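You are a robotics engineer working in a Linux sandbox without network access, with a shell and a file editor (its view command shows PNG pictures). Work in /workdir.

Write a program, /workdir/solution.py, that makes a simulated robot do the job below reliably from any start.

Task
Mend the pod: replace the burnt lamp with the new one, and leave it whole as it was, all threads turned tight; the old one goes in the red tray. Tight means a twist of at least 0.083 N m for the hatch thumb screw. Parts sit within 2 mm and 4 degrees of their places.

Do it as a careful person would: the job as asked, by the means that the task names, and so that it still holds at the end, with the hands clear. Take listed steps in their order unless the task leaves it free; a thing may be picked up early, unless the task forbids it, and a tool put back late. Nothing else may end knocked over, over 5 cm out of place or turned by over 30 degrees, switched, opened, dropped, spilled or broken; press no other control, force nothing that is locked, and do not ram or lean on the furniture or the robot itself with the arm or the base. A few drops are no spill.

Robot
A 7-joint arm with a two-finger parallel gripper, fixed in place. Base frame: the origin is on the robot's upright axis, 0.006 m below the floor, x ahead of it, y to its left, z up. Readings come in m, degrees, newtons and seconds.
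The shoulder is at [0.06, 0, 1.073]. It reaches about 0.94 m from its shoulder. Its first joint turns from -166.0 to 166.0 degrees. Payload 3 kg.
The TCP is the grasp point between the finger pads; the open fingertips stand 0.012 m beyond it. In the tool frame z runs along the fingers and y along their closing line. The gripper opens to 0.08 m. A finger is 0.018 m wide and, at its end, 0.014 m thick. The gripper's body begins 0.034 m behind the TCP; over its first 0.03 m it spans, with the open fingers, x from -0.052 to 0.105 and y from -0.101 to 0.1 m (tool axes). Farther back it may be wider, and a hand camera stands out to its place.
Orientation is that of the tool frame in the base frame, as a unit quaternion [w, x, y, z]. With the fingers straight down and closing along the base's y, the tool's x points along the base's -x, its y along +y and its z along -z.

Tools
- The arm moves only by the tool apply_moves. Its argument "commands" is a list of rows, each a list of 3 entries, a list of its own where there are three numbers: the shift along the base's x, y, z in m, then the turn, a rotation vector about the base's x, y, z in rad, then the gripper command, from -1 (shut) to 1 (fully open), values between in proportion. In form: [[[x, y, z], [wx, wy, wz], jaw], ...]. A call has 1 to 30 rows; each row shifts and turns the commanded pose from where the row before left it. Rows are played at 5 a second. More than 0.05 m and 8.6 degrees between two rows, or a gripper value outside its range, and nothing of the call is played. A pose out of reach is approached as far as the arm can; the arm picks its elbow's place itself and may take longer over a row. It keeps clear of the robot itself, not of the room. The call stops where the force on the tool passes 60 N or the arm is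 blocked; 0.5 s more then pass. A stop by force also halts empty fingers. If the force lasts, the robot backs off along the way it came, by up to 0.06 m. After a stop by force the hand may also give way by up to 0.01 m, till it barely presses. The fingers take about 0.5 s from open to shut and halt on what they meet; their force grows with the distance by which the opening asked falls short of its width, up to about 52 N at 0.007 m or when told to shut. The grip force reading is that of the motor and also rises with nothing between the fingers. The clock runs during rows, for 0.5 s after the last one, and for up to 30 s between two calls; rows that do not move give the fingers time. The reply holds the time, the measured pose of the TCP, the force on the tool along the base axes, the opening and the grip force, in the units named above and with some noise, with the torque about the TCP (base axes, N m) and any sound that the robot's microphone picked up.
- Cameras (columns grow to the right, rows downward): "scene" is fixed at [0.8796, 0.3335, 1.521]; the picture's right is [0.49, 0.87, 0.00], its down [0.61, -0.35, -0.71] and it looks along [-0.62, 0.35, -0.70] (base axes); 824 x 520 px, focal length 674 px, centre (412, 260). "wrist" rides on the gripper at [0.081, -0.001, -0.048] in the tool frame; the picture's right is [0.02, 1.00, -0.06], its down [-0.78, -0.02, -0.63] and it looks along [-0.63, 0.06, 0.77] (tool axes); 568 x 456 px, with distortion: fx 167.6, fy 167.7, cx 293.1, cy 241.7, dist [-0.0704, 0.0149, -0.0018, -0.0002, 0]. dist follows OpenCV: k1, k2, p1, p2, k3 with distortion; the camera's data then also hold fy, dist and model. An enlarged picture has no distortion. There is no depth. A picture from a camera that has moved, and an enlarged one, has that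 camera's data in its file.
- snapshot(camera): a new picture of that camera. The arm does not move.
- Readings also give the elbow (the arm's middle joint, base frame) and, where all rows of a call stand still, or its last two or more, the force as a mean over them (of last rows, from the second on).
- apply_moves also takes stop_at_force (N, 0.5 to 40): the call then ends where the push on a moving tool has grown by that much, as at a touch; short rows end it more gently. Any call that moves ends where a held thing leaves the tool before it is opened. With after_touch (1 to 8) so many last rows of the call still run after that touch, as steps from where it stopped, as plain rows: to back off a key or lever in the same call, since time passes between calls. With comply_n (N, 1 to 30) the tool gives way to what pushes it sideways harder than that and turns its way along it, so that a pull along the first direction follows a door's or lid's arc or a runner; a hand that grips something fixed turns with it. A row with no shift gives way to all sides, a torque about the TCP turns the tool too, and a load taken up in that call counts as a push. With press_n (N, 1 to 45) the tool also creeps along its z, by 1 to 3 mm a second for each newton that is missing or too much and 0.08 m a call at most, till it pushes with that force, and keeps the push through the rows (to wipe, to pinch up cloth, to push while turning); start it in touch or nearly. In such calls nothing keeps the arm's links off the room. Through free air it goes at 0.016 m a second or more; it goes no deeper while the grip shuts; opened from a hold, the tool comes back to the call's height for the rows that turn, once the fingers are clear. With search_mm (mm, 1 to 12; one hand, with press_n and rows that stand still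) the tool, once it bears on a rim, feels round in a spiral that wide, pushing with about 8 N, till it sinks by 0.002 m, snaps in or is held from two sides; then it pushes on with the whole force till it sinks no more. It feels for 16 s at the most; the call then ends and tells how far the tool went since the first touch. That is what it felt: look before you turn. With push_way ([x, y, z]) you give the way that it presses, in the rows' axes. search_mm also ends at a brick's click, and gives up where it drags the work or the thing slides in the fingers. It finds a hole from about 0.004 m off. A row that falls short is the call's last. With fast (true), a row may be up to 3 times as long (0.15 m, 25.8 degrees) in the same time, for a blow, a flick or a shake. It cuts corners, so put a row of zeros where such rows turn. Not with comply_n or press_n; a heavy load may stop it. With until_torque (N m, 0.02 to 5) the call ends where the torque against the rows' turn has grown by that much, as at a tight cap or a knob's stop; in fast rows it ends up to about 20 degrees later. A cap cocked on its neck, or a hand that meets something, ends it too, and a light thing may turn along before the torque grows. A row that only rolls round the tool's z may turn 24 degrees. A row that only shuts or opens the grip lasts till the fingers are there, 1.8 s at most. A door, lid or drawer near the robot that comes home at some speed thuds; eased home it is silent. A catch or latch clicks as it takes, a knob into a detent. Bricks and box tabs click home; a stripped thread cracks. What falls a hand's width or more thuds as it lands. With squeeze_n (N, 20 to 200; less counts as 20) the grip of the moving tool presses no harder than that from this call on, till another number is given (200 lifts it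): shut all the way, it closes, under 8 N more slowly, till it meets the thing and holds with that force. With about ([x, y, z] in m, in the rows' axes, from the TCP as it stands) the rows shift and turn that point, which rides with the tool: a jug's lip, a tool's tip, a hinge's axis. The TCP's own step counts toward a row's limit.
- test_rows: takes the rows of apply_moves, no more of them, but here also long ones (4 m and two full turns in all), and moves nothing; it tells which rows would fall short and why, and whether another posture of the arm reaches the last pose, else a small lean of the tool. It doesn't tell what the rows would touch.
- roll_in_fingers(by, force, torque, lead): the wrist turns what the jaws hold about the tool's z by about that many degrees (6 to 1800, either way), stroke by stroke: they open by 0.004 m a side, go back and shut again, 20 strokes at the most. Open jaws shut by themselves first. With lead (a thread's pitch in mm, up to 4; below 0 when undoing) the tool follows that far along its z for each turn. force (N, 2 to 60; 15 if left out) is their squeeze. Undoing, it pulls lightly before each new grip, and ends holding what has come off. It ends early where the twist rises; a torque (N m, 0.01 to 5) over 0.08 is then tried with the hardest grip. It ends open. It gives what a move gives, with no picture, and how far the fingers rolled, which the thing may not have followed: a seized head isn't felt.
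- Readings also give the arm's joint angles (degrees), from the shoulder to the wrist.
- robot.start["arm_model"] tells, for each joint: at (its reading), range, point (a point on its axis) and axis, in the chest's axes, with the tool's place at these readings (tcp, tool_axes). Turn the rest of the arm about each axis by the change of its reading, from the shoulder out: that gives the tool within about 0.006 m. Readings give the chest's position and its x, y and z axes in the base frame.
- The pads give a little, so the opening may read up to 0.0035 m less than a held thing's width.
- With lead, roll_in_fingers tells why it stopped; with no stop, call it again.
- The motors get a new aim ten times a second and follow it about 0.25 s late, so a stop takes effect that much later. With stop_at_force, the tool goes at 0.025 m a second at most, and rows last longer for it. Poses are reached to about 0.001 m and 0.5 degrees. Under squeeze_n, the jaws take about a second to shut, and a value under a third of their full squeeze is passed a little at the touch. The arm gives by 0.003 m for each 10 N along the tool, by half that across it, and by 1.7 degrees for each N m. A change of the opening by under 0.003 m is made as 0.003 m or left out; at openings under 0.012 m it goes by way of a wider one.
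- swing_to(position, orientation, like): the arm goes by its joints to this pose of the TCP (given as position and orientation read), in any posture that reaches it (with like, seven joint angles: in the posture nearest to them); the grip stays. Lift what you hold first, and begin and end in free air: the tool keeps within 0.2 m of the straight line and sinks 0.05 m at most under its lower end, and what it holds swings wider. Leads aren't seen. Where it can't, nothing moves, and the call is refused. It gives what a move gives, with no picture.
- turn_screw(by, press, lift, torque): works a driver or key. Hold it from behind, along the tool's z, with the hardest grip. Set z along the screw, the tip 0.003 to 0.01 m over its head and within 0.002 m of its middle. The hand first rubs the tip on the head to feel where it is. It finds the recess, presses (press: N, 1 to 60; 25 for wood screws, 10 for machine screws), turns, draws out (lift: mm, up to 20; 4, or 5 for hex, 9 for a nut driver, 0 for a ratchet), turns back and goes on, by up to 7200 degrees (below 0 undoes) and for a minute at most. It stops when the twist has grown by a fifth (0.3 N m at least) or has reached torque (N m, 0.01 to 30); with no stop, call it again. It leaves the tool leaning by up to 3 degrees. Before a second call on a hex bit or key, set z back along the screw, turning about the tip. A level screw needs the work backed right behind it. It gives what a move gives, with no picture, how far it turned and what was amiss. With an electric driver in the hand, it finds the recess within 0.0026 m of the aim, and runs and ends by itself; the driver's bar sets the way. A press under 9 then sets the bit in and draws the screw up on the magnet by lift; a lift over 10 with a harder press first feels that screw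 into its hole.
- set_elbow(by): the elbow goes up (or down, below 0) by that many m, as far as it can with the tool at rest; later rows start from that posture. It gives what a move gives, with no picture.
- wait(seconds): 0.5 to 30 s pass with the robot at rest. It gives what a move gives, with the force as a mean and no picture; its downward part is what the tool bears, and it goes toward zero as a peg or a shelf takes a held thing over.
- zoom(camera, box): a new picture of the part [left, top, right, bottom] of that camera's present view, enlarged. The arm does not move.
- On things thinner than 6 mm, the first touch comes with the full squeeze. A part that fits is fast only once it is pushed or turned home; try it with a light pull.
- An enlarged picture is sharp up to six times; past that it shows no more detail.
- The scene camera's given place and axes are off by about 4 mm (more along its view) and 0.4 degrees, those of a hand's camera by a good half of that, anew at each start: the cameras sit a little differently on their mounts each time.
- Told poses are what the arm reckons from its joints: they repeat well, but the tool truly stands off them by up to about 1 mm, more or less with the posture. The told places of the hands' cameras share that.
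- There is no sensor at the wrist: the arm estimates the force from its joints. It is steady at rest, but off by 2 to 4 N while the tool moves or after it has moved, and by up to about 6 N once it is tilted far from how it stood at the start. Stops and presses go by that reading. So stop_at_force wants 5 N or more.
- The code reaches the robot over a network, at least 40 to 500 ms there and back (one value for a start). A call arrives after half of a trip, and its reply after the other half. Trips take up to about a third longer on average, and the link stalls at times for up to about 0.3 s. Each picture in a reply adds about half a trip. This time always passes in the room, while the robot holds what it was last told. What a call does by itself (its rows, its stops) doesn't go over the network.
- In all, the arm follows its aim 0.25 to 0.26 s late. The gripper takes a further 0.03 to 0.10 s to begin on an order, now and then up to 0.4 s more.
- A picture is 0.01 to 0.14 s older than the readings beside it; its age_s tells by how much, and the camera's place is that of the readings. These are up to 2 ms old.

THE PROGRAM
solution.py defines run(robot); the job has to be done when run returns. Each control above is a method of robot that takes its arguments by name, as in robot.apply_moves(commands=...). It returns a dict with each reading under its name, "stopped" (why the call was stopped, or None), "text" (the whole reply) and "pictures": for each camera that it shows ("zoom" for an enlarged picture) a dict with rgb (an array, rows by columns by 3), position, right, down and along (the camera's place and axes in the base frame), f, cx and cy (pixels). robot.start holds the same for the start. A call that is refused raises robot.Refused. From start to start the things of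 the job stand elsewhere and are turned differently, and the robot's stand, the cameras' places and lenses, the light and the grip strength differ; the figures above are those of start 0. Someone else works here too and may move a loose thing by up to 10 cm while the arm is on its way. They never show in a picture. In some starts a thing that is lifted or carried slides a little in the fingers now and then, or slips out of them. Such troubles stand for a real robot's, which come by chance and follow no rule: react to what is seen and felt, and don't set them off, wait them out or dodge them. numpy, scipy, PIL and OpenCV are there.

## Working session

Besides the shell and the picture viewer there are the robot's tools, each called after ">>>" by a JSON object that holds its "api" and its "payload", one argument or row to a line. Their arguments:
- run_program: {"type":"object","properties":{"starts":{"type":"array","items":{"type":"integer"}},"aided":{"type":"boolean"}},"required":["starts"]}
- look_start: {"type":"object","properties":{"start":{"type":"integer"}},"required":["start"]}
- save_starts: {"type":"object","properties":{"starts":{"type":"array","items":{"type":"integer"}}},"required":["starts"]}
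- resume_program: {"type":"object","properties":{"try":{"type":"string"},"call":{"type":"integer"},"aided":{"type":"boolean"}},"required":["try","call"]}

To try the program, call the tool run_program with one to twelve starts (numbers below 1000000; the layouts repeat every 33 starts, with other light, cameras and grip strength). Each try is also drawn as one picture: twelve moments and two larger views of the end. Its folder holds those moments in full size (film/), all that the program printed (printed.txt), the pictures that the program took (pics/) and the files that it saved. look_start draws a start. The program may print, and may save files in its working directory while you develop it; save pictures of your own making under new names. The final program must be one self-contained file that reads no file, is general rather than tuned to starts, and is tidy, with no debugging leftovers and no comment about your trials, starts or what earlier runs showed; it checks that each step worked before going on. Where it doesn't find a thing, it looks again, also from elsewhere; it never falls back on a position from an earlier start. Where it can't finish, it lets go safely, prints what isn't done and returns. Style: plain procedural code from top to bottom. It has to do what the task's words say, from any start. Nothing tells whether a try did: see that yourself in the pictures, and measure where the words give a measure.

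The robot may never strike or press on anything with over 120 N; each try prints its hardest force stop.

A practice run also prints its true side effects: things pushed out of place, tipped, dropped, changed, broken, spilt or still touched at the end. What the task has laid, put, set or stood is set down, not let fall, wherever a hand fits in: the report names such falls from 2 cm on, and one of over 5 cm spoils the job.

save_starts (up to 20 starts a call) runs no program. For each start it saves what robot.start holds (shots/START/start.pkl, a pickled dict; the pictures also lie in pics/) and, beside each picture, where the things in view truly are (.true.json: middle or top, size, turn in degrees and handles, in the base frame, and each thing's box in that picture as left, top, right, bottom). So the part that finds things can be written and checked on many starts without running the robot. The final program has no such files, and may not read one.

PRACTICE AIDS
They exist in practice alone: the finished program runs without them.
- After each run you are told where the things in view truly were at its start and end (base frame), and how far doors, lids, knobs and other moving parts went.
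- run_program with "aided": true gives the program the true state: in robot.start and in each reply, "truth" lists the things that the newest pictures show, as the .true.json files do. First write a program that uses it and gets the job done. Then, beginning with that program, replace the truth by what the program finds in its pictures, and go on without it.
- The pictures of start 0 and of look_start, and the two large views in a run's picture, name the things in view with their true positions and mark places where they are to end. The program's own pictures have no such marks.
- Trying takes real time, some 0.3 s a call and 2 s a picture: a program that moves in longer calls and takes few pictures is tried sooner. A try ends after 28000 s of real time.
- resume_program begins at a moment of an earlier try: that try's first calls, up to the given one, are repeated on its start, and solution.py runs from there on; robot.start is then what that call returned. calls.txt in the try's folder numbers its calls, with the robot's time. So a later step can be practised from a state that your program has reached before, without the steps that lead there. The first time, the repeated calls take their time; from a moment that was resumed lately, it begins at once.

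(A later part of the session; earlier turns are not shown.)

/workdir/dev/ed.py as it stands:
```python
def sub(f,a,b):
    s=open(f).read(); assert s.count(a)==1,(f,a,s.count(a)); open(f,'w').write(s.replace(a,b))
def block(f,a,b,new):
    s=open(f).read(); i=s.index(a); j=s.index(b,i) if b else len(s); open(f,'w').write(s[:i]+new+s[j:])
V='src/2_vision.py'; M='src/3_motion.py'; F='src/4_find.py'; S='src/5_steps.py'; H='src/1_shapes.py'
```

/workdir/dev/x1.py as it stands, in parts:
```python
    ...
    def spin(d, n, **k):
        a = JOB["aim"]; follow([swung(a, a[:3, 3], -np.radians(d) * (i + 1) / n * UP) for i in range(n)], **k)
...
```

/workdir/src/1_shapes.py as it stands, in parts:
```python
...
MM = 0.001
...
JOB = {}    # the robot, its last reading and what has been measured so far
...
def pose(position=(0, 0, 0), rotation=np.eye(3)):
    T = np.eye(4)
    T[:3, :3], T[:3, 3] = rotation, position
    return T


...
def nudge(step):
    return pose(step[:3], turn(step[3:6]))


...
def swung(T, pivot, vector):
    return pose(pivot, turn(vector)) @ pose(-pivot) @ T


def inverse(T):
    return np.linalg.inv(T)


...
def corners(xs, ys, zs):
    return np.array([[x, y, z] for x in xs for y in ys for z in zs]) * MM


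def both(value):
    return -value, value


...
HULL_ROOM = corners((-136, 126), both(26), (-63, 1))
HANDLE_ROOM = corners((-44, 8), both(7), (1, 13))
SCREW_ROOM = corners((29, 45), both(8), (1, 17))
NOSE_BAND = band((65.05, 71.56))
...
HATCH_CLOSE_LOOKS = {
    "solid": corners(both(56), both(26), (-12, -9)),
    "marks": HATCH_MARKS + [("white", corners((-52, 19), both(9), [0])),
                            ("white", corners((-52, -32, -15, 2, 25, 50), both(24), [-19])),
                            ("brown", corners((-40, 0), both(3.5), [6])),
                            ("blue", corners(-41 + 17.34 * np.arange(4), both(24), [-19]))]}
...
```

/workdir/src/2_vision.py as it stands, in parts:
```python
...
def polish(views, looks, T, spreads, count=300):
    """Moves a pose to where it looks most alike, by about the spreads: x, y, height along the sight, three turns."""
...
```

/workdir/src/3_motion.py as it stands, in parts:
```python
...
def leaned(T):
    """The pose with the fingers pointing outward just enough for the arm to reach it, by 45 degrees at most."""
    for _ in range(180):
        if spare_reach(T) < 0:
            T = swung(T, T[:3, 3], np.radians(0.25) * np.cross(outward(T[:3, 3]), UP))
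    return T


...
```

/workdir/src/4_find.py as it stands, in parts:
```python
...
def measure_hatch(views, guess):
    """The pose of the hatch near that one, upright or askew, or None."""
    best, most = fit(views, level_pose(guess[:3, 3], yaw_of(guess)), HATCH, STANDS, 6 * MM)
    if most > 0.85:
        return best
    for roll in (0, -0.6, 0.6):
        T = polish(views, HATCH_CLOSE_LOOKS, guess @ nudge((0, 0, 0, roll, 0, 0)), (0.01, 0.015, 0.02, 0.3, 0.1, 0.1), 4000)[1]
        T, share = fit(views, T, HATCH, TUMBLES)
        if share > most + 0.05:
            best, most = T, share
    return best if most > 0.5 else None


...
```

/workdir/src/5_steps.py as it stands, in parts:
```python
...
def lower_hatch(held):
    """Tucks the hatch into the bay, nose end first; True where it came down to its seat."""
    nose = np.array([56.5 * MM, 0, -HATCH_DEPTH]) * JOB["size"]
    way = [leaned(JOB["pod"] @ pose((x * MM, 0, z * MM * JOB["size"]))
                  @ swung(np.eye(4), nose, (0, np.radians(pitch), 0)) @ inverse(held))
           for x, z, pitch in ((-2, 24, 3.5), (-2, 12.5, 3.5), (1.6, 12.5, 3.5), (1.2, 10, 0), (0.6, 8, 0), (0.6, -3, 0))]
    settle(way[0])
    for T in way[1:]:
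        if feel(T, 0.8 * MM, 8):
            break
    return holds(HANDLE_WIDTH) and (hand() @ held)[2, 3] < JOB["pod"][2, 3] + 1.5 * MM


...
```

```bash
cd /workdir && cat > /tmp/e.py <<'E'
exec(open('dev/ed.py').read())
import re
sub(H,'HANDLE_ROOM = corners((-44, 8), both(7), (1, 13))\n','')
s=open(S).read(); s=re.sub(r'\broll\(','spin(',s); open(S,'w').write(s)
sub(F,'''        T = polish(views, HATCH_CLOSE_LOOKS, guess @ nudge((0, 0, 0, roll, 0, 0)), (0.01, 0.015, 0.02, 0.3, 0.1, 0.1), 4000)[1]
''','''        T = guess @ nudge((0, 0, 0, roll, 0, 0))
        T = polish(views, HATCH_CLOSE_LOOKS, T, (0.01, 0.015, 0.02, 0.3, 0.1, 0.1), 4000)[1]
''')
sub(S,'''    way = [leaned(JOB["pod"] @ pose((x * MM, 0, z * MM * JOB["size"]))
                  @ swung(np.eye(4), nose, (0, np.radians(pitch), 0)) @ inverse(held))
           for x, z, pitch in ((-2, 24, 3.5), (-2, 12.5, 3.5), (1.6, 12.5, 3.5), (1.2, 10, 0), (0.6, 8, 0), (0.6, -3, 0))]
''','''    stations = (-2, 24, 3.5), (-2, 12.5, 3.5), (1.6, 12.5, 3.5), (1.2, 10, 0), (0.6, 8, 0), (0.6, -3, 0)
    way = [leaned(JOB["pod"] @ pose((x * MM, 0, z * MM * JOB["size"]))
                  @ swung(np.eye(4), nose, (0, np.radians(pitch), 0)) @ inverse(held)) for x, z, pitch in stations]
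''')
E
python /tmp/e.py; echo " spin" >> dev/skip.txt; grep -n "roll" dev/ev.py dev/tw.py | head; python dev/build.py
```

```text
dev/tw.py:19:            if on and ' roll' in s and 'twist at the' in s: pend=('| R','')
```

>>> {"api": "run_program", "payload": {
  "starts": [300,301,302,303,304,305,306,307,308,309,310,311],
  "aided": true
}}

```text
start 300: the program ran to its end; ended at 698 s after 282 calls; force stops 0; side effects: none; picture: runs/031_start300/film.png
truly, at the start (base frame, m): pod hatch middle [0.593, 0.46, 0.816], turned -63.0 degrees; new lamp middle [0.751, 0.298, 0.756], turned -153.0 degrees; hatch thumb screw middle [0.61, 0.427, 0.823], turned -80.0 degrees; red tray top [0.412, 0.661, 0.754], turned 135.0 degrees
truly, at the end (base frame, m): pod hatch middle [0.593, 0.461, 0.816], turned -63.0 degrees; hatch thumb screw middle [0.609, 0.427, 0.823], turned 74.0 degrees; burnt lamp middle [0.412, 0.662, 0.76], turned -60.0 degrees; red tray top [0.413, 0.662, 0.754], turned 135.0 degrees; engine pod middle [0.59, 0.465, 0.786], turned -63.0 degrees; engine pod board middle [0.562, 0.447, 0.753], turned -46.0 degrees; engine pod leaflet middle [0.729, 0.706, 0.873], turned -66.0 degrees; red tray middle [0.413, 0.662, 0.758], turned 135.0 degrees
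The pod is mended.
calls 282 sim 698 cpu 23

start 301: the program ran to its end; ended at 732 s after 288 calls; force stops 0; side effects: none; picture: runs/031_start301/film.png
truly, at the start (base frame, m): pod hatch middle [0.306, 0.699, 0.823], turned -23.0 degrees; new lamp middle [0.505, 0.597, 0.761], turned -76.0 degrees; hatch thumb screw middle [0.341, 0.684, 0.829], turned -23.0 degrees; red tray top [0.096, 0.772, 0.759], turned 20.0 degrees
truly, at the end (base frame, m): pod hatch middle [0.307, 0.7, 0.823], turned -23.0 degrees; hatch thumb screw middle [0.342, 0.685, 0.829], turned 111.0 degrees; burnt lamp middle [0.095, 0.773, 0.765], turned 30.0 degrees; red tray top [0.096, 0.774, 0.759], turned 20.0 degrees; engine pod middle [0.303, 0.702, 0.792], turned -23.0 degrees; engine pod board middle [0.317, 0.697, 0.757], turned -6.0 degrees; engine pod leaflet middle [0.378, 0.928, 0.879], turned -7.0 degrees; red tray middle [0.096, 0.774, 0.763], turned 20.0 degrees
The pod is mended.
calls 288 sim 732 cpu 20

start 302: the program ran to its end; ended at 751 s after 294 calls; force stops 0; side effects: none; picture: runs/031_start302/film.png
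truly, at the start (base frame, m): pod hatch middle [0.332, 0.693, 0.829], turned -3.0 degrees; new lamp middle [0.47, 0.559, 0.756], turned 119.0 degrees; hatch thumb screw middle [0.371, 0.691, 0.836], turned 168.0 degrees; red tray top [0.08, 0.742, 0.763], turned -10.0 degrees
truly, at the end (base frame, m): pod hatch middle [0.332, 0.693, 0.829], turned -4.0 degrees; hatch thumb screw middle [0.371, 0.69, 0.835], turned 2.0 degrees; burnt lamp middle [0.079, 0.742, 0.77], turned 40.0 degrees; red tray top [0.08, 0.742, 0.763], turned -10.0 degrees; engine pod middle [0.328, 0.693, 0.797], turned -4.0 degrees; engine pod board middle [0.347, 0.696, 0.762], turned -3.0 degrees; red tray middle [0.08, 0.742, 0.767], turned -10.0 degrees; engine pod leaflet middle [0.349, 1.036, 0.882], turned 8.0 degrees
The pod is mended.
calls 294 sim 751 cpu 20

start 303: the program ran to its end; ended at 777 s after 298 calls; force stops 0; side effects: none; picture: runs/031_start303/film.png
truly, at the start (base frame, m): pod hatch middle [0.247, 0.672, 0.819], turned -18.0 degrees; new lamp middle [0.372, 0.549, 0.758], turned 159.0 degrees; hatch thumb screw middle [0.283, 0.661, 0.826], turned 177.0 degrees; red tray top [-0.015, 0.719, 0.755], turned 137.0 degrees; engine pod middle [0.243, 0.674, 0.788], turned -18.0 degrees; engine pod board middle [0.227, 0.658, 0.754], turned -3.0 degrees
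truly, at the end (base frame, m): pod hatch middle [0.249, 0.672, 0.819], turned -19.0 degrees; hatch thumb screw middle [0.285, 0.66, 0.825], turned 3.0 degrees; burnt lamp middle [-0.014, 0.72, 0.762], turned -10.0 degrees; red tray top [-0.014, 0.721, 0.755], turned 137.0 degrees; engine pod middle [0.245, 0.673, 0.788], turned -19.0 degrees; engine pod board middle [0.228, 0.659, 0.754], turned -3.0 degrees; engine pod leaflet middle [0.184, 0.946, 0.876], turned 1.0 degrees; red tray middle [-0.014, 0.721, 0.759], turned 137.0 degrees
The pod is mended.
calls 298 sim 776 cpu 19

start 304: the program ran to its end; ended at 786 s after 297 calls; force stops 0; side effects: none; picture: runs/031_start304/film.png
truly, at the start (base frame, m): pod hatch middle [0.637, 0.428, 0.823], turned -42.0 degrees; new lamp middle [0.711, 0.161, 0.754], turned -109.0 degrees; hatch thumb screw middle [0.664, 0.404, 0.83], turned -86.0 degrees; red tray top [0.505, 0.591, 0.762], turned 13.0 degrees; engine pod middle [0.634, 0.431, 0.793], turned -42.0 degrees
truly, at the end (base frame, m): pod hatch middle [0.638, 0.427, 0.823], turned -42.0 degrees; hatch thumb screw middle [0.665, 0.403, 0.829], turned -17.0 degrees; burnt lamp middle [0.506, 0.592, 0.768], turned -20.0 degrees; red tray top [0.506, 0.591, 0.762], turned 13.0 degrees; engine pod middle [0.634, 0.43, 0.793], turned -42.0 degrees; engine pod board middle [0.629, 0.42, 0.76], turned -40.0 degrees; engine pod leaflet middle [0.83, 0.636, 0.881], turned -57.0 degrees; red tray middle [0.506, 0.591, 0.765], turned 13.0 degrees
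The pod is mended.
calls 297 sim 786 cpu 20

start 305: the program ran to its end; ended at 700 s after 297 calls; force stops 0; side effects: none; picture: runs/031_start305/film.png
truly, at the start (base frame, m): pod hatch middle [0.272, 0.67, 0.809], turned 9.0 degrees; new lamp middle [0.427, 0.523, 0.742], turned -1.0 degrees; hatch thumb screw middle [0.308, 0.676, 0.816], turned 48.0 degrees; red tray top [0.013, 0.676, 0.748], turned 75.0 degrees; red tray middle [0.013, 0.676, 0.752], turned 75.0 degrees; engine pod middle [0.268, 0.67, 0.779], turned 9.0 degrees; engine pod board middle [0.243, 0.652, 0.747], turned 2.0 degrees
truly, at the end (base frame, m): pod hatch middle [0.272, 0.673, 0.809], turned 7.0 degrees; hatch thumb screw middle [0.308, 0.677, 0.815], turned 144.0 degrees; burnt lamp middle [0.014, 0.679, 0.754], turned -10.0 degrees; red tray top [0.015, 0.679, 0.748], turned 76.0 degrees; engine pod middle [0.268, 0.672, 0.779], turned 7.0 degrees; engine pod board middle [0.245, 0.657, 0.747], turned 2.0 degrees; red tray middle [0.015, 0.679, 0.752], turned 76.0 degrees; engine pod leaflet middle [0.148, 0.983, 0.868], turned -2.0 degrees
The pod is mended.
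calls 297 sim 700 cpu 19

start 306: the program ran to its end; ended at 697 s after 282 calls; force stops 0; side effects: none; picture: runs/031_start306/film.png
truly, at the start (base frame, m): pod hatch middle [0.364, 0.716, 0.821], turned 14.0 degrees; new lamp middle [0.53, 0.573, 0.761], turned 75.0 degrees; hatch thumb screw middle [0.4, 0.725, 0.828], turned -173.0 degrees; red tray top [0.171, 0.751, 0.759], turned 137.0 degrees
truly, at the end (base frame, m): pod hatch middle [0.366, 0.716, 0.821], turned 12.0 degrees; hatch thumb screw middle [0.402, 0.724, 0.827], turned 164.0 degrees; burnt lamp middle [0.169, 0.752, 0.765], turned 10.0 degrees; red tray top [0.171, 0.754, 0.759], turned 137.0 degrees; engine pod middle [0.361, 0.715, 0.791], turned 12.0 degrees; engine pod board middle [0.376, 0.691, 0.757], turned -3.0 degrees; engine pod leaflet middle [0.288, 0.955, 0.878], turned -8.0 degrees; red tray middle [0.171, 0.754, 0.763], turned 137.0 degrees
The pod is mended.
calls 282 sim 697 cpu 24

start 307: the program ran to its end; ended at 735 s after 296 calls; force stops 0; side effects: none; picture: runs/031_start307/film.png
truly, at the start (base frame, m): pod hatch middle [0.38, 0.625, 0.815], turned 3.0 degrees; new lamp middle [0.567, 0.468, 0.746], turned 43.0 degrees; hatch thumb screw middle [0.417, 0.627, 0.823], turned 9.0 degrees; red tray top [0.166, 0.709, 0.753], turned -157.0 degrees; engine pod middle [0.375, 0.625, 0.785], turned 3.0 degrees; engine pod board middle [0.379, 0.627, 0.751], turned -6.0 degrees; red tray middle [0.166, 0.709, 0.757], turned -157.0 degrees
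truly, at the end (base frame, m): pod hatch middle [0.382, 0.626, 0.815], turned 3.0 degrees; hatch thumb screw middle [0.419, 0.628, 0.821], turned 121.0 degrees; burnt lamp middle [0.166, 0.711, 0.759], turned 10.0 degrees; red tray top [0.167, 0.71, 0.753], turned -157.0 degrees; engine pod middle [0.378, 0.626, 0.785], turned 3.0 degrees; engine pod board middle [0.379, 0.628, 0.751], turned -6.0 degrees; red tray middle [0.167, 0.71, 0.757], turned -157.0 degrees; engine pod leaflet middle [0.301, 0.934, 0.873], turned -10.0 degrees
The pod is mended.
calls 296 sim 735 cpu 20

start 308: the program ran to its end; ended at 703 s after 289 calls; force stops 0; side effects: none; picture: runs/031_start308/film.png
truly, at the start (base frame, m): pod hatch middle [0.38, 0.537, 0.825], turned -37.0 degrees; new lamp middle [0.556, 0.313, 0.762], turned 97.0 degrees; hatch thumb screw middle [0.411, 0.514, 0.832], turned -159.0 degrees; red tray top [0.237, 0.726, 0.76], turned -154.0 degrees
truly, at the end (base frame, m): pod hatch middle [0.38, 0.536, 0.825], turned -37.0 degrees; hatch thumb screw middle [0.41, 0.513, 0.831], turned -53.0 degrees; burnt lamp middle [0.235, 0.725, 0.767], turned -30.0 degrees; red tray top [0.236, 0.726, 0.76], turned -154.0 degrees; engine pod middle [0.376, 0.538, 0.794], turned -37.0 degrees; engine pod board middle [0.362, 0.512, 0.758], turned -46.0 degrees; engine pod leaflet middle [0.622, 0.717, 0.88], turned -40.0 degrees; red tray middle [0.236, 0.726, 0.764], turned -154.0 degrees
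The pod is mended.
calls 289 sim 703 cpu 17

start 309: the program ran to its end; ended at 838 s after 333 calls; force stops 0; side effects: none; picture: runs/031_start309/film.png
truly, at the start (base frame, m): pod hatch middle [0.631, 0.42, 0.81], turned -42.0 degrees; new lamp middle [0.716, 0.242, 0.749], turned -162.0 degrees; hatch thumb screw middle [0.659, 0.395, 0.817], turned -120.0 degrees; red tray top [0.458, 0.585, 0.746], turned 50.0 degrees; engine pod middle [0.628, 0.423, 0.779], turned -42.0 degrees; engine pod board middle [0.63, 0.403, 0.745], turned -39.0 degrees; red tray middle [0.458, 0.585, 0.75], turned 50.0 degrees
truly, at the end (base frame, m): pod hatch middle [0.632, 0.417, 0.81], turned -41.0 degrees; hatch thumb screw middle [0.66, 0.393, 0.816], turned 100.0 degrees; burnt lamp middle [0.459, 0.586, 0.753], turned -10.0 degrees; red tray top [0.459, 0.586, 0.746], turned 50.0 degrees; engine pod middle [0.628, 0.42, 0.779], turned -41.0 degrees; engine pod board middle [0.631, 0.403, 0.745], turned -39.0 degrees; engine pod leaflet middle [0.84, 0.62, 0.866], turned -23.0 degrees; red tray middle [0.459, 0.586, 0.75], turned 50.0 degrees
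The pod is mended.
calls 333 sim 838 cpu 28

start 310: the program ran to its end; ended at 881 s after 310 calls; force stops 0; side effects: none; picture: runs/031_start310/film.png
truly, at the start (base frame, m): pod hatch middle [0.266, 0.674, 0.823], turned 20.0 degrees; new lamp middle [0.518, 0.643, 0.762], turned -11.0 degrees; hatch thumb screw middle [0.301, 0.687, 0.829], turned 177.0 degrees; red tray top [0.037, 0.701, 0.76], turned -75.0 degrees; engine pod middle [0.262, 0.673, 0.792], turned 20.0 degrees; engine pod board middle [0.279, 0.672, 0.758], turned 7.0 degrees
truly, at the end (base frame, m): pod hatch middle [0.265, 0.675, 0.823], turned 20.0 degrees; hatch thumb screw middle [0.3, 0.688, 0.829], turned 72.0 degrees; burnt lamp middle [0.036, 0.702, 0.766], turned 20.0 degrees; red tray top [0.036, 0.702, 0.76], turned -75.0 degrees; engine pod middle [0.261, 0.674, 0.792], turned 20.0 degrees; engine pod board middle [0.278, 0.674, 0.758], turned 7.0 degrees; engine pod leaflet middle [0.27, 0.943, 0.879], turned 17.0 degrees; red tray middle [0.036, 0.702, 0.764], turned -75.0 degrees
The pod is mended.
calls 310 sim 881 cpu 20

start 311: the program ran to its end; ended at 859 s after 291 calls; force stops 0; side effects: none; picture: runs/031_start311/film.png
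truly, at the start (base frame, m): pod hatch middle [0.325, 0.753, 0.823], turned -10.0 degrees; new lamp middle [0.51, 0.614, 0.752], turned 1.0 degrees; hatch thumb screw middle [0.362, 0.746, 0.829], turned -10.0 degrees; red tray top [0.042, 0.782, 0.759], turned 93.0 degrees; red tray middle [0.042, 0.782, 0.763], turned 93.0 degrees
truly, at the end (base frame, m): pod hatch middle [0.328, 0.755, 0.823], turned -16.0 degrees; hatch thumb screw middle [0.365, 0.745, 0.829], turned -175.0 degrees; burnt lamp middle [0.044, 0.789, 0.765], turned -10.0 degrees; red tray top [0.043, 0.789, 0.759], turned 94.0 degrees; engine pod middle [0.324, 0.756, 0.792], turned -16.0 degrees; engine pod board middle [0.306, 0.764, 0.758], turned 4.0 degrees; engine pod leaflet middle [0.377, 1.04, 0.878], turned 5.0 degrees; red tray middle [0.043, 0.789, 0.763], turned 94.0 degrees
The pod is mended.
calls 291 sim 859 cpu 20
```

>>> {"api": "run_program", "payload": {
  "starts": [312,313,314,315,316,317,318,319,320,321,322,323],
  "aided": true
}}

```text
start 312: the program ran to its end; ended at 843 s after 336 calls; force stops 0; side effects: none; picture: runs/032_start312/film.png
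truly, at the start (base frame, m): pod hatch middle [0.765, 0.363, 0.812], turned -55.0 degrees; new lamp middle [0.888, 0.12, 0.751], turned -10.0 degrees; hatch thumb screw middle [0.786, 0.332, 0.818], turned -55.0 degrees; red tray top [0.622, 0.537, 0.749], turned -14.0 degrees
truly, at the end (base frame, m): pod hatch middle [0.765, 0.359, 0.812], turned -58.0 degrees; hatch thumb screw middle [0.785, 0.327, 0.818], turned 11.0 degrees; burnt lamp middle [0.623, 0.536, 0.755], turned 0.0 degrees; red tray top [0.623, 0.537, 0.749], turned -14.0 degrees; engine pod middle [0.763, 0.363, 0.781], turned -58.0 degrees; engine pod board middle [0.753, 0.363, 0.747], turned -42.0 degrees; red tray middle [0.623, 0.537, 0.752], turned -14.0 degrees; engine pod leaflet middle [1.045, 0.525, 0.868], turned -60.0 degrees
The pod is mended.
calls 336 sim 843 cpu 27

start 313: the program ran to its end; ended at 714 s after 288 calls; force stops 1, the hardest at 64 N; side effects: none; picture: runs/032_start313/film.png
truly, at the start (base frame, m): pod hatch middle [0.674, 0.397, 0.816], turned -67.0 degrees; new lamp middle [0.77, 0.188, 0.756], turned 85.0 degrees; hatch thumb screw middle [0.689, 0.362, 0.823], turned 39.0 degrees; red tray top [0.559, 0.595, 0.754], turned -137.0 degrees
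truly, at the end (base frame, m): pod hatch middle [0.674, 0.396, 0.816], turned -68.0 degrees; hatch thumb screw middle [0.688, 0.361, 0.822], turned -87.0 degrees; burnt lamp middle [0.56, 0.596, 0.76], turned -90.0 degrees; red tray top [0.56, 0.596, 0.754], turned -137.0 degrees; engine pod middle [0.672, 0.4, 0.786], turned -68.0 degrees; engine pod board middle [0.688, 0.397, 0.752], turned -47.0 degrees; engine pod leaflet middle [0.861, 0.603, 0.873], turned -49.0 degrees; red tray middle [0.56, 0.596, 0.758], turned -137.0 degrees
The pod is mended.
calls 288 sim 714 cpu 22

start 314: the program ran to its end; ended at 706 s after 283 calls; force stops 0; side effects: none; picture: runs/032_start314/film.png
truly, at the start (base frame, m): pod hatch middle [0.303, 0.725, 0.813], turned -9.0 degrees; new lamp middle [0.579, 0.602, 0.753], turned -63.0 degrees; hatch thumb screw middle [0.341, 0.719, 0.82], turned -9.0 degrees; red tray top [0.08, 0.734, 0.75], turned -121.0 degrees
truly, at the end (base frame, m): pod hatch middle [0.304, 0.725, 0.813], turned -9.0 degrees; hatch thumb screw middle [0.34, 0.719, 0.82], turned 32.0 degrees; burnt lamp middle [0.08, 0.736, 0.757], turned -40.0 degrees; red tray top [0.08, 0.735, 0.75], turned -121.0 degrees; engine pod middle [0.299, 0.725, 0.783], turned -9.0 degrees; engine pod board middle [0.3, 0.692, 0.749], turned -3.0 degrees; engine pod leaflet middle [0.4, 0.953, 0.87], turned -1.0 degrees; red tray middle [0.08, 0.735, 0.755], turned -121.0 degrees
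The pod is mended.
calls 283 sim 706 cpu 25

start 315: the program ran to its end; ended at 507 s after 184 calls; force stops 0; side effects: ep lamp is still touched; picture: runs/032_start315/film.png
truly, at the start (base frame, m): pod hatch middle [0.297, 0.732, 0.808], turned -8.0 degrees; new lamp middle [0.508, 0.676, 0.746], turned 169.0 degrees; hatch thumb screw middle [0.335, 0.727, 0.816], turned -126.0 degrees; red tray top [0.045, 0.741, 0.744], turned -103.0 degrees; engine pod middle [0.293, 0.733, 0.777], turned -8.0 degrees
truly, at the end (base frame, m): pod hatch middle [0.28, 0.65, 0.759], turned -8.0 degrees; new lamp middle [0.285, 0.746, 1.032], turned 95.0 degrees; hatch thumb screw middle [0.318, 0.644, 0.765], turned -16.0 degrees; burnt lamp middle [0.045, 0.742, 0.75], turned -30.0 degrees; red tray top [0.045, 0.742, 0.744], turned -103.0 degrees; engine pod middle [0.293, 0.732, 0.777], turned -9.0 degrees; engine pod board middle [0.274, 0.708, 0.742], turned 4.0 degrees; engine pod leaflet middle [0.246, 1.01, 0.863], turned -15.0 degrees; red tray middle [0.045, 0.742, 0.748], turned -103.0 degrees
Not done: fit the new lamp; put the hatch back; tighten the thumb screw
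calls 184 sim 506 cpu 13

start 316: the program ran to its end; ended at 843 s after 305 calls; force stops 0; side effects: none; picture: runs/032_start316/film.png
truly, at the start (base frame, m): pod hatch middle [0.706, 0.421, 0.811], turned -27.0 degrees; new lamp middle [0.794, 0.224, 0.749], turned -22.0 degrees; hatch thumb screw middle [0.74, 0.403, 0.818], turned 125.0 degrees; red tray top [0.546, 0.606, 0.747], turned 116.0 degrees; red tray middle [0.546, 0.606, 0.75], turned 116.0 degrees
truly, at the end (base frame, m): pod hatch middle [0.706, 0.421, 0.811], turned -28.0 degrees; hatch thumb screw middle [0.739, 0.403, 0.818], turned 46.0 degrees; burnt lamp middle [0.546, 0.607, 0.753], turned -30.0 degrees; red tray top [0.546, 0.607, 0.747], turned 116.0 degrees; engine pod middle [0.701, 0.423, 0.78], turned -28.0 degrees; engine pod board middle [0.693, 0.427, 0.745], turned -43.0 degrees; red tray middle [0.546, 0.607, 0.75], turned 116.0 degrees; engine pod leaflet middle [0.843, 0.729, 0.867], turned -40.0 degrees
The pod is mended.
calls 305 sim 843 cpu 25

start 317: the program ran to its end; ended at 794 s after 302 calls; force stops 0; side effects: none; picture: runs/032_start317/film.png
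truly, at the start (base frame, m): pod hatch middle [0.229, 0.671, 0.814], turned -18.0 degrees; new lamp middle [0.491, 0.635, 0.753], turned 146.0 degrees; hatch thumb screw middle [0.265, 0.659, 0.821], turned 99.0 degrees; red tray top [0.023, 0.73, 0.751], turned -59.0 degrees; engine pod middle [0.225, 0.672, 0.784], turned -18.0 degrees; engine pod board middle [0.256, 0.653, 0.749], turned -5.0 degrees; red tray middle [0.023, 0.73, 0.755], turned -59.0 degrees
truly, at the end (base frame, m): pod hatch middle [0.233, 0.672, 0.814], turned -19.0 degrees; hatch thumb screw middle [0.268, 0.659, 0.82], turned 129.0 degrees; burnt lamp middle [0.025, 0.732, 0.757], turned 30.0 degrees; engine pod middle [0.228, 0.673, 0.784], turned -19.0 degrees; engine pod board middle [0.258, 0.656, 0.749], turned -5.0 degrees; red tray middle [0.025, 0.734, 0.755], turned -58.0 degrees; engine pod leaflet middle [0.206, 0.961, 0.87], turned 8.0 degrees
The pod is mended.
calls 302 sim 794 cpu 30

start 318: the program ran to its end; ended at 967 s after 328 calls; force stops 0; side effects: none; picture: runs/032_start318/film.png
truly, at the start (base frame, m): pod hatch middle [0.258, 0.699, 0.807], turned 10.0 degrees; new lamp middle [0.49, 0.686, 0.749], turned -151.0 degrees; hatch thumb screw middle [0.293, 0.705, 0.813], turned 10.0 degrees; red tray top [-0.011, 0.761, 0.747], turned 108.0 degrees
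truly, at the end (base frame, m): pod hatch middle [0.258, 0.699, 0.807], turned 9.0 degrees; hatch thumb screw middle [0.294, 0.705, 0.813], turned 73.0 degrees; burnt lamp middle [-0.01, 0.763, 0.753], turned 10.0 degrees; red tray top [-0.011, 0.762, 0.747], turned 108.0 degrees; engine pod middle [0.254, 0.698, 0.778], turned 9.0 degrees; engine pod board middle [0.244, 0.692, 0.746], turned -3.0 degrees; engine pod leaflet middle [0.162, 1.017, 0.866], turned 0.0 degrees; red tray middle [-0.011, 0.762, 0.751], turned 108.0 degrees
The pod is mended.
calls 328 sim 967 cpu 26

start 319: the program ran to its end; ended at 540 s after 147 calls; force stops 0; side effects: none; picture: runs/032_start319/film.png
truly, at the start (base frame, m): pod hatch middle [0.212, 0.732, 0.821], turned -7.0 degrees; new lamp middle [0.417, 0.566, 0.752], turned -146.0 degrees; hatch thumb screw middle [0.249, 0.727, 0.828], turned 73.0 degrees; red tray top [0.001, 0.739, 0.759], turned -29.0 degrees
truly, at the end (base frame, m): pod hatch middle [0.212, 0.732, 0.821], turned -7.0 degrees; new lamp middle [0.417, 0.566, 0.752], turned -146.0 degrees; hatch thumb screw middle [0.249, 0.727, 0.828], turned 73.0 degrees; red tray top [0.001, 0.739, 0.759], turned -29.0 degrees; red tray middle [0.001, 0.739, 0.764], turned -29.0 degrees; engine pod middle [0.208, 0.732, 0.791], turned -7.0 degrees; engine pod board middle [0.211, 0.7, 0.758], turned 0.0 degrees
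Not done: undo the thumb screw; take the hatch off; put the burnt lamp in the red tray; fit the new lamp; put the hatch back; tighten the thumb screw
calls 147 sim 540 cpu 10

start 320: the program ran to its end; ended at 743 s after 288 calls; force stops 0; side effects: none; picture: runs/032_start320/film.png
truly, at the start (base frame, m): pod hatch middle [0.267, 0.744, 0.807], turned 5.0 degrees; new lamp middle [0.497, 0.661, 0.746], turned -52.0 degrees; hatch thumb screw middle [0.305, 0.747, 0.813], turned -159.0 degrees; red tray top [0.047, 0.776, 0.744], turned -81.0 degrees
truly, at the end (base frame, m): pod hatch middle [0.269, 0.743, 0.807], turned 2.0 degrees; hatch thumb screw middle [0.307, 0.744, 0.813], turned 14.0 degrees; burnt lamp middle [0.047, 0.779, 0.75], turned 20.0 degrees; red tray top [0.048, 0.778, 0.744], turned -81.0 degrees; engine pod middle [0.265, 0.743, 0.776], turned 2.0 degrees; engine pod board middle [0.292, 0.729, 0.742], turned 2.0 degrees; engine pod leaflet middle [0.184, 1.016, 0.863], turned 11.0 degrees; red tray middle [0.048, 0.778, 0.748], turned -81.0 degrees
The pod is mended.
calls 288 sim 743 cpu 20

start 321: the program ran to its end; ended at 773 s after 291 calls; force stops 0; side effects: none; picture: runs/032_start321/film.png
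truly, at the start (base frame, m): pod hatch middle [0.621, 0.403, 0.814], turned -28.0 degrees; new lamp middle [0.753, 0.15, 0.756], turned 19.0 degrees; hatch thumb screw middle [0.653, 0.386, 0.821], turned -28.0 degrees; red tray top [0.45, 0.546, 0.753], turned 168.0 degrees; engine pod middle [0.617, 0.405, 0.785], turned -28.0 degrees; engine pod board middle [0.608, 0.371, 0.752], turned -40.0 degrees; red tray middle [0.45, 0.546, 0.757], turned 168.0 degrees
truly, at the end (base frame, m): pod hatch middle [0.62, 0.403, 0.814], turned -30.0 degrees; hatch thumb screw middle [0.652, 0.385, 0.821], turned 14.0 degrees; burnt lamp middle [0.453, 0.552, 0.759], turned -10.0 degrees; red tray top [0.453, 0.55, 0.753], turned 169.0 degrees; engine pod middle [0.616, 0.405, 0.785], turned -30.0 degrees; engine pod board middle [0.609, 0.373, 0.752], turned -40.0 degrees; engine pod leaflet middle [0.833, 0.569, 0.874], turned -56.0 degrees; red tray middle [0.453, 0.55, 0.757], turned 169.0 degrees
The pod is mended.
calls 291 sim 772 cpu 25

start 322: the program ran to its end; ended at 726 s after 288 calls; force stops 0; side effects: none; picture: runs/032_start322/film.png
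truly, at the start (base frame, m): pod hatch middle [0.318, 0.674, 0.82], turned -6.0 degrees; new lamp middle [0.559, 0.523, 0.749], turned -175.0 degrees; hatch thumb screw middle [0.356, 0.67, 0.828], turned -172.0 degrees; red tray top [0.099, 0.678, 0.756], turned -13.0 degrees
truly, at the end (base frame, m): pod hatch middle [0.318, 0.674, 0.82], turned -7.0 degrees; hatch thumb screw middle [0.355, 0.669, 0.827], turned 100.0 degrees; burnt lamp middle [0.092, 0.679, 0.763], turned -140.0 degrees; red tray top [0.099, 0.679, 0.756], turned -13.0 degrees; engine pod middle [0.313, 0.674, 0.789], turned -7.0 degrees; engine pod board middle [0.327, 0.649, 0.755], turned -2.0 degrees; red tray middle [0.099, 0.679, 0.76], turned -13.0 degrees; engine pod leaflet middle [0.299, 0.978, 0.875], turned -10.0 degrees
The pod is mended.
calls 288 sim 726 cpu 21

start 323: the program ran to its end; ended at 855 s after 302 calls; force stops 0; side effects: none; picture: runs/032_start323/film.png
truly, at the start (base frame, m): pod hatch middle [0.239, 0.643, 0.823], turned 8.0 degrees; new lamp middle [0.449, 0.54, 0.762], turned 166.0 degrees; hatch thumb screw middle [0.276, 0.649, 0.83], turned 140.0 degrees; red tray top [-0.02, 0.685, 0.76], turned -99.0 degrees
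truly, at the end (base frame, m): pod hatch middle [0.241, 0.644, 0.823], turned 8.0 degrees; hatch thumb screw middle [0.278, 0.649, 0.829], turned 72.0 degrees; burnt lamp middle [-0.02, 0.689, 0.767], turned 10.0 degrees; red tray top [-0.02, 0.687, 0.76], turned -99.0 degrees; engine pod middle [0.237, 0.643, 0.793], turned 8.0 degrees; engine pod board middle [0.222, 0.641, 0.759], turned -2.0 degrees; engine pod leaflet middle [0.155, 0.94, 0.879], turned -7.0 degrees; red tray middle [-0.02, 0.687, 0.765], turned -99.0 degrees
The pod is mended.
calls 302 sim 855 cpu 26
```

```bash
cd /workdir && python dev/ev.py '031*' '032*' | cut -c1-260
```

```text
031_start300 twF pop snap low[-7.3 0.5 14.4] h4.1 h1.6 h0.1 twT h0.1 |  | The pod is mended. / calls 282 sim 698 cpu 23
031_start301 twF pop snap low[-8.0 -0.1 14.3] h4.5 h2.1 h0.2 twT h0.1 |  | The pod is mended. / calls 288 sim 732 cpu 20
031_start302 twF pop #155 touch(grip) snap low[-8.9 0.1 14.5] h5.5 h3.3 h0.7 h0.3 twT h0.2 |  | The pod is mended. / calls 294 sim 751 cpu 20
031_start303 twF pop snap low[-8.0 0.1 14.2] h5.2 h2.9 h0.5 h0.0 twT h0.4 |  | The pod is mended. / calls 298 sim 776 cpu 19
031_start304 twF pop snap low[-6.9 0.0 13.8] h4.6 h2.1 h0.1 twT h-0.0 |  | The pod is mended. / calls 297 sim 786 cpu 20
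031_start305 twF pop #150 measure_lamp=(None #154 measure_lamp=(None snap low[-7.2 0.2 14.4] h4.2 h1.9 h0.4 twT h0.2 |  | The pod is mended. / calls 297 sim 700 cpu 19
031_start306 twF pop snap low[-6.1 0.4 15.5] h4.1 h1.9 h-0.1 twT h-0.1 |  | The pod is mended. / calls 282 sim 697 cpu 24
031_start307 twF pop snap low[-7.5 0.3 13.3] h5.8 h3.3 h0.8 h0.2 twT h0.2 |  | The pod is mended. / calls 296 sim 735 cpu 20
031_start308 twF pop snap low[-8.4 0.3 15.1] h4.3 h1.6 h0.1 twT h-0.0 |  | The pod is mended. / calls 289 sim 703 cpu 17
031_start309 twF pop snap low[-6.1 0.4 13.7] h5.1 h2.6 h0.4 h-0.0 twT h0.3 | pick_lamp2 find_lamp4 | The pod is mended. / calls 333 sim 838 cpu 28
031_start310 twF pop snap low[-7.7 0.2 14.4] h5.4 h3.0 h0.4 h0.3 twT h0.3 |  | The pod is mended. / calls 310 sim 881 cpu 20
031_start311 twF pop snap low[-6.7 -0.2 14.0] h4.8 h2.3 h0.2 twT h0.3 |  | The pod is mended. / calls 291 sim 859 cpu 20
032_start312 twF pop snap low[-8.8 0.3 14.2] h5.2 h2.7 h0.4 h0.1 twF h0.3 | pick_lamp2 find_lamp4 | The pod is mended. / calls 336 sim 843 cpu 27
032_start313 twF pop snap #177 STOP push_home stopped in row 3: the force on the tool passed its limit at 64 N (the  low[-6.8 0.4 13.8] h4.6 h2.5 h0.2 twT h0.2 |  | The pod is mended. / calls 288 sim 714 cpu 22
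032_start314 twF pop snap low[-6.8 1.0 15.4] h4.2 h1.9 h0.1 twT h0.1 |  | The pod is mended. / calls 283 sim 706 cpu 25
032_start315 twF pop #180 measure_lamp=(None #182 find_lamp=None #182 fit_new_lamp=False | lift_hatch1 | Not done: fit the new lamp; put the hatch back; tighten the thumb screw / calls 184 sim 506 cpu 13
032_start316 twF pop snap low[-7.9 0.6 13.0] h5.3 h2.9 h0.4 h0.1 twT h0.1 |  | The pod is mended. / calls 305 sim 843 cpu 25
032_start317 twF pop snap low[-7.3 0.3 14.5] h4.7 h2.2 h0.5 twT h0.3 |  | The pod is mended. / calls 302 sim 794 cpu 30
032_start318 twF pop snap low[-6.5 -0.0 13.5] h5.3 h3.2 h0.7 h0.3 twT h0.2 | pick_lamp2 find_lamp4 | The pod is mended. / calls 328 sim 967 cpu 26
032_start319 #3 REACH(spot_pod) #6 REACH(survey) #8 REACH(survey) #10 REACH(survey) #12 REACH(survey) #14 REACH(survey) #16 REACH(survey) #18 REACH(survey) #21 REACH(see_pod) #23 REACH(reach_screw) twF #38 REACH(see_pod) #40 REACH(reach_screw) #48 STOP undo_sc
032_start320 twF pop snap low[-8.1 0.1 14.1] h4.0 h1.5 h-0.1 twT h0.1 |  | The pod is mended. / calls 288 sim 743 cpu 20
032_start321 twF pop snap low[-8.4 -0.2 12.7] h4.9 h2.3 h-0.0 twT h0.1 |  | The pod is mended. / calls 291 sim 772 cpu 25
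032_start322 twF pop snap low[-7.4 0.2 13.8] h4.5 h2.2 h0.3 twF h0.2 |  | The pod is mended. / calls 288 sim 726 cpu 21
032_start323 twF pop snap low[-7.4 0.7 13.2] h5.7 h3.3 h0.8 h0.2 twF h0.3 |  | The pod is mended. / calls 302 sim 855 cpu 26
```

```bash
cd /workdir && ls && ls runs | tail -30 && wc -l src/*.py && cat dev/lg && head -c 5000 runs/032_start319/log.txt
```

```text
dev
pics
runs
shots
solution.py
src
src_v1
src_v2
src_v3
start0
030_start59
030_start60
030_start61
030_start62
030_start63
030_start64
031_start300
031_start301
031_start302
031_start303
031_start304
031_start305
031_start306
031_start307
031_start308
031_start309
031_start310
031_start311
032_start312
032_start313
032_start314
032_start315
032_start316
032_start317
032_start318
032_start319
032_start320
032_start321
032_start322
032_start323
  196 src/1_shapes.py
  218 src/2_vision.py
  148 src/3_motion.py
  426 src/4_find.py
  409 src/5_steps.py
 1397 total
#!/bin/bash
# lg run from_regex [to_regex] [filter-out regex]
awk -v a="$2" -v b="${3:-NEVERMATCH}" '$0~a{p=1} p{print} p&&$0~b{exit}' /workdir/runs/$1/log.txt | sed 's/  */ /g; s/, / /g; s/stopped in row \([0-9]*\): the force on the tool changed.*aske/TOUCH\1/; s/ -\?0\.0 -\?0\.0\]/]/g' | grep -v -E "${4:-NEVERMATCH}" | cut -c1-200
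       TRUE pod hatch [0.212, 0.732, 0.821] -7.0 0 [0.803, 0.84]
       TRUE new lamp [0.417, 0.566, 0.752] -146.0 0 [0.746, 0.758]
       TRUE hatch thumb screw [0.249, 0.727, 0.828] 73.0 0 [0.817, 0.84]
 > survey #1
   > spot_pod #1
     < search ((0.9248 [220.3 717.2 836.6|-8.4 0.0 0.0]) (0.9247 [220.3 717.3 836.6|-8.5 0.0 0.0]))
     #3 appl[26] t9 pod[-192.9 -232.9 217.1|-132.9 -0.2 0.2] F [1.1, -2.3, -0.4] T [0.41, -0.07, -0.02] w80.1 ['out of reach, approached as far as the arm can: row 10 (row 10: the ar']
           TRUE red tray [0.001, 0.739, 0.764] -29.0 0 [0.755, 0.772]
           TRUE engine pod [0.208, 0.732, 0.791] -7.0 0 [0.755, 0.828]
           TRUE engine pod board [0.211, 0.7, 0.758] 0.0 0 [0.746, 0.77]
     < search ((0.8386 [219.5 734.9 827.8|-5.6 0.0 0.0]) (0.8200 [229.1 743.8 817.8|-5.0 0.0 0.0]))
   < spot_pod True
   #6 appl[21] t12 pod[-207.1 -235.1 214.5|-135.3 -0.1 0.2] F [0.8, -2.2, -0.5] T [0.4, -0.1, -0.01] w80.1 ['out of reach, approached as far as the arm can: row 1 (row 1: the arm ']
   fit1 survey 0.80 [215.9 733.2 830.6|-6.6 0.0 0.0] d [-0.8 0.2 0.4|-0.6 0.0 0.0] 
   #8 appl[20] t13 pod[-203.8 -237.3 214.3|-134.7 -0.1 0.2] F [1.0, -2.2, -0.5] T [0.41, -0.08, -0.01] w80.1 ['out of reach, approached as far as the arm can: row 1 (row 1: the arm ']
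   #10 appl[19] t14 pod[-203.8 -237.3 214.3|-134.7 -0.1 0.2] F [1.0, -2.4, -0.5] T [0.41, -0.07, -0.01] w80.1 ['out of reach, approached as far as the arm can: row 1 (row 1: the arm ']
   #12 appl[27] t16 pod[-203.8 -237.3 214.3|-134.7 -0.1 0.2] F [1.0, -2.4, -0.5] T [0.42, -0.07, -0.01] w80.1 ['out of reach, approached as far as the arm can: row 1 (row 1: the arm ']
   #14 appl[21] t17 pod[-203.8 -237.3 214.3|-134.7 -0.1 0.2] F [1.0, -2.5, -0.6] T [0.42, -0.08, -0.01] w80.1 ['out of reach, approached as far as the arm can: row 1 (row 1: the arm ']
   #16 appl[21] t18 pod[-203.8 -237.3 214.2|-134.7 -0.1 0.2] F [0.9, -2.3, -0.5] T [0.4, -0.09, -0.01] w80.1 ['out of reach, approached as far as the arm can: row 1 (row 1: the arm ']
   fit2 survey 0.83 [216.7 731.8 830.7|-6.4 0.0 0.0] d [1.0 -1.4 0.1|0.2 0.0 0.0] size 1.0023 mount [0.0 0.0 0.0|-0.2 -0.3 0.0]
   fit3 survey 0.83 [216.7 731.6 830.6|-6.4 0.0 0.0] d [0.0 -0.1 -0.1|0.0 0.0 0.0] size 1.0024 mount [0.0 0.0 -0.0|-0.2 -0.3 0.0]
   fit4 survey 0.83 [216.7 731.6 830.6|-6.4 0.0 0.0] d [0.0 0.0 0.0|-0.0 0.0 0.0] 
   fit5 survey 0.85 [216.7 731.6 830.6|-6.4 0.0 0.0] d [-0.0 0.0 0.0|-0.0 0.0 0.0] 
   fit6 survey 0.83 [216.7 731.6 830.6|-6.4 0.0 0.0] d [-0.0 -0.0 -0.0|0.0 -0.0 -0.0] 
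   fit7 survey 0.82 [216.7 731.6 830.6|-6.4 0.0 0.0] d [0.0 -0.0 -0.0|0.0 -0.0 -0.0] 
   fit8 survey 0.82 [216.7 731.6 830.6|-6.4 0.0 0.0] d [0.0 -0.0 -0.0|0.0 -0.0 -0.0] 
   fit9 survey 0.82 [216.7 731.6 830.6|-6.4 0.0 0.0] d [0.0 -0.0 -0.0|0.0 -0.0 -0.0] 
   fit10 survey 0.82 [216.7 731.6 830.6|-6.4 0.0 0.0] d [0.0 -0.0 -0.0|0.0 -0.0 -0.0] 
   #18 appl[18] t21 pod[-205.9 -235.0 214.2|-135.0 -0.1 0.2] F [1.1, -2.3, -0.5] T [0.41, -0.07, -0.01] w80.1 ['out of reach, approached as far as the arm can: row 2 (row 2: the arm ']
   < leaflet_points arr(1400, 3)
 < survey True
 > undo_screw #19
   > reach_screw #19
     #20 appl[2] t23 pod[-205.9 -235.0 214.3|-135.0 -0.1 0.2] F [1.0, -2.3, -0.5] T [0.4, -0.07, -0.01] w28.3 
     > see_pod #20
       #21 appl[23] t24 pod[-205.9 -235.0 214.3|-135.0 -0.1 0.2] F [0.9, -2.4, -0.4] T [0.41, -0.08, -0.01] w28.3 ['out of reach, approached as far as the arm can: row 2 (row 2: the arm ']
       fit11 best_fit 0.86 [216.7 731.6 830.6|-6.4 0.0 0.0] d [-0.0 -0.0 -0.0|0.0 0.0 0.0] 
       fit12 best_fit 0.86 [216.7 731.6 830.6|-6.4 0.0 0.0] d [-0.0 -0.0 -0.0|0.0 0.0 0.0] 
     < see_pod True
     fit13 best_fit 0.70 [253.6 727.5 842.7|-6.4 0.0 0.0] d [0.0 0.0 0.8|0.0 0.0 -0.0] 
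     fit14 best_fit 0.73 [253.6 727.5 842.7|-6.4 0.0 0.0] d [0.0 -0.0 -2.2|0.0 0.0 -0.0] 
     fit15 best_fit 0.33 [253.6 727.5 847.9|-6.4 0.0 0.0] d [-0.0 0.0 0.0|0.0 0.0 -0.0] 
     fit16 best_fit 0.17 [253.6 727.5 850.6|-6.4 0.0 0.0] d [-0.0 0.0 -0.2|0.0 0.0 0.0] 
     fit17 best_fit 0.00 [253.6 727.5 853.8|-6.4 0.0 0.0] d [-0.0 0.0 0.0|0.0 0.0 -0.0] 
     < see_screw 0.0008
     #23 appl[22] t25 pod[-205.9 -235.0 214.2|-135.0 -0.1 0.2] F [1.0, -2.4, -0.5] T [0.41, -0.08, -0.01] w28.3 ['out of reach, approached as far as the arm can: row 1 (row 1: the arm ']
     #24 appl[30, 6] t32 pod[-205.9 -235.0 214.2|-135.0 -0.1 0.2] F [1.0, -2.3, -0.5] T [0.4, -0.08, 0.0] w28.3 
     #25 appl[30, 6] t39 pod[-205.9 -235.0 214.2|-135.0 -0.1 0.2] F [1.0, -2.2, -0.5] T [0.39, -0.07, 0.01] w28.3 
     #26 appl[30, 6] t46 pod[-205.9 -235.0 214.2|-135.0 -0.1 0.2] F [1.0, -2.2, -0.5] T [0.4, -0.07, 0.0] w28.3 
     #27 appl[30, 6] t52 pod[-205.9 -235.0 214.3|-135.0 -0.1 0.2] F [1.0, -2.2, -0.6] T [0.39, -0.08, 0.0] w28.3 
     #28 appl[30, 6] t59 pod[-205.9 -235.0 214.2|-135.0 -0.1 0.2] F [1.0, -2.0, -0.5] T [0.38, -0.09, 0.0] w28.3 
     #29 appl[30, 6] t66 pod[-205.9 -235.0 214.2|-135.0 -0.1 0.2] F [1.0, -2.2, -
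```

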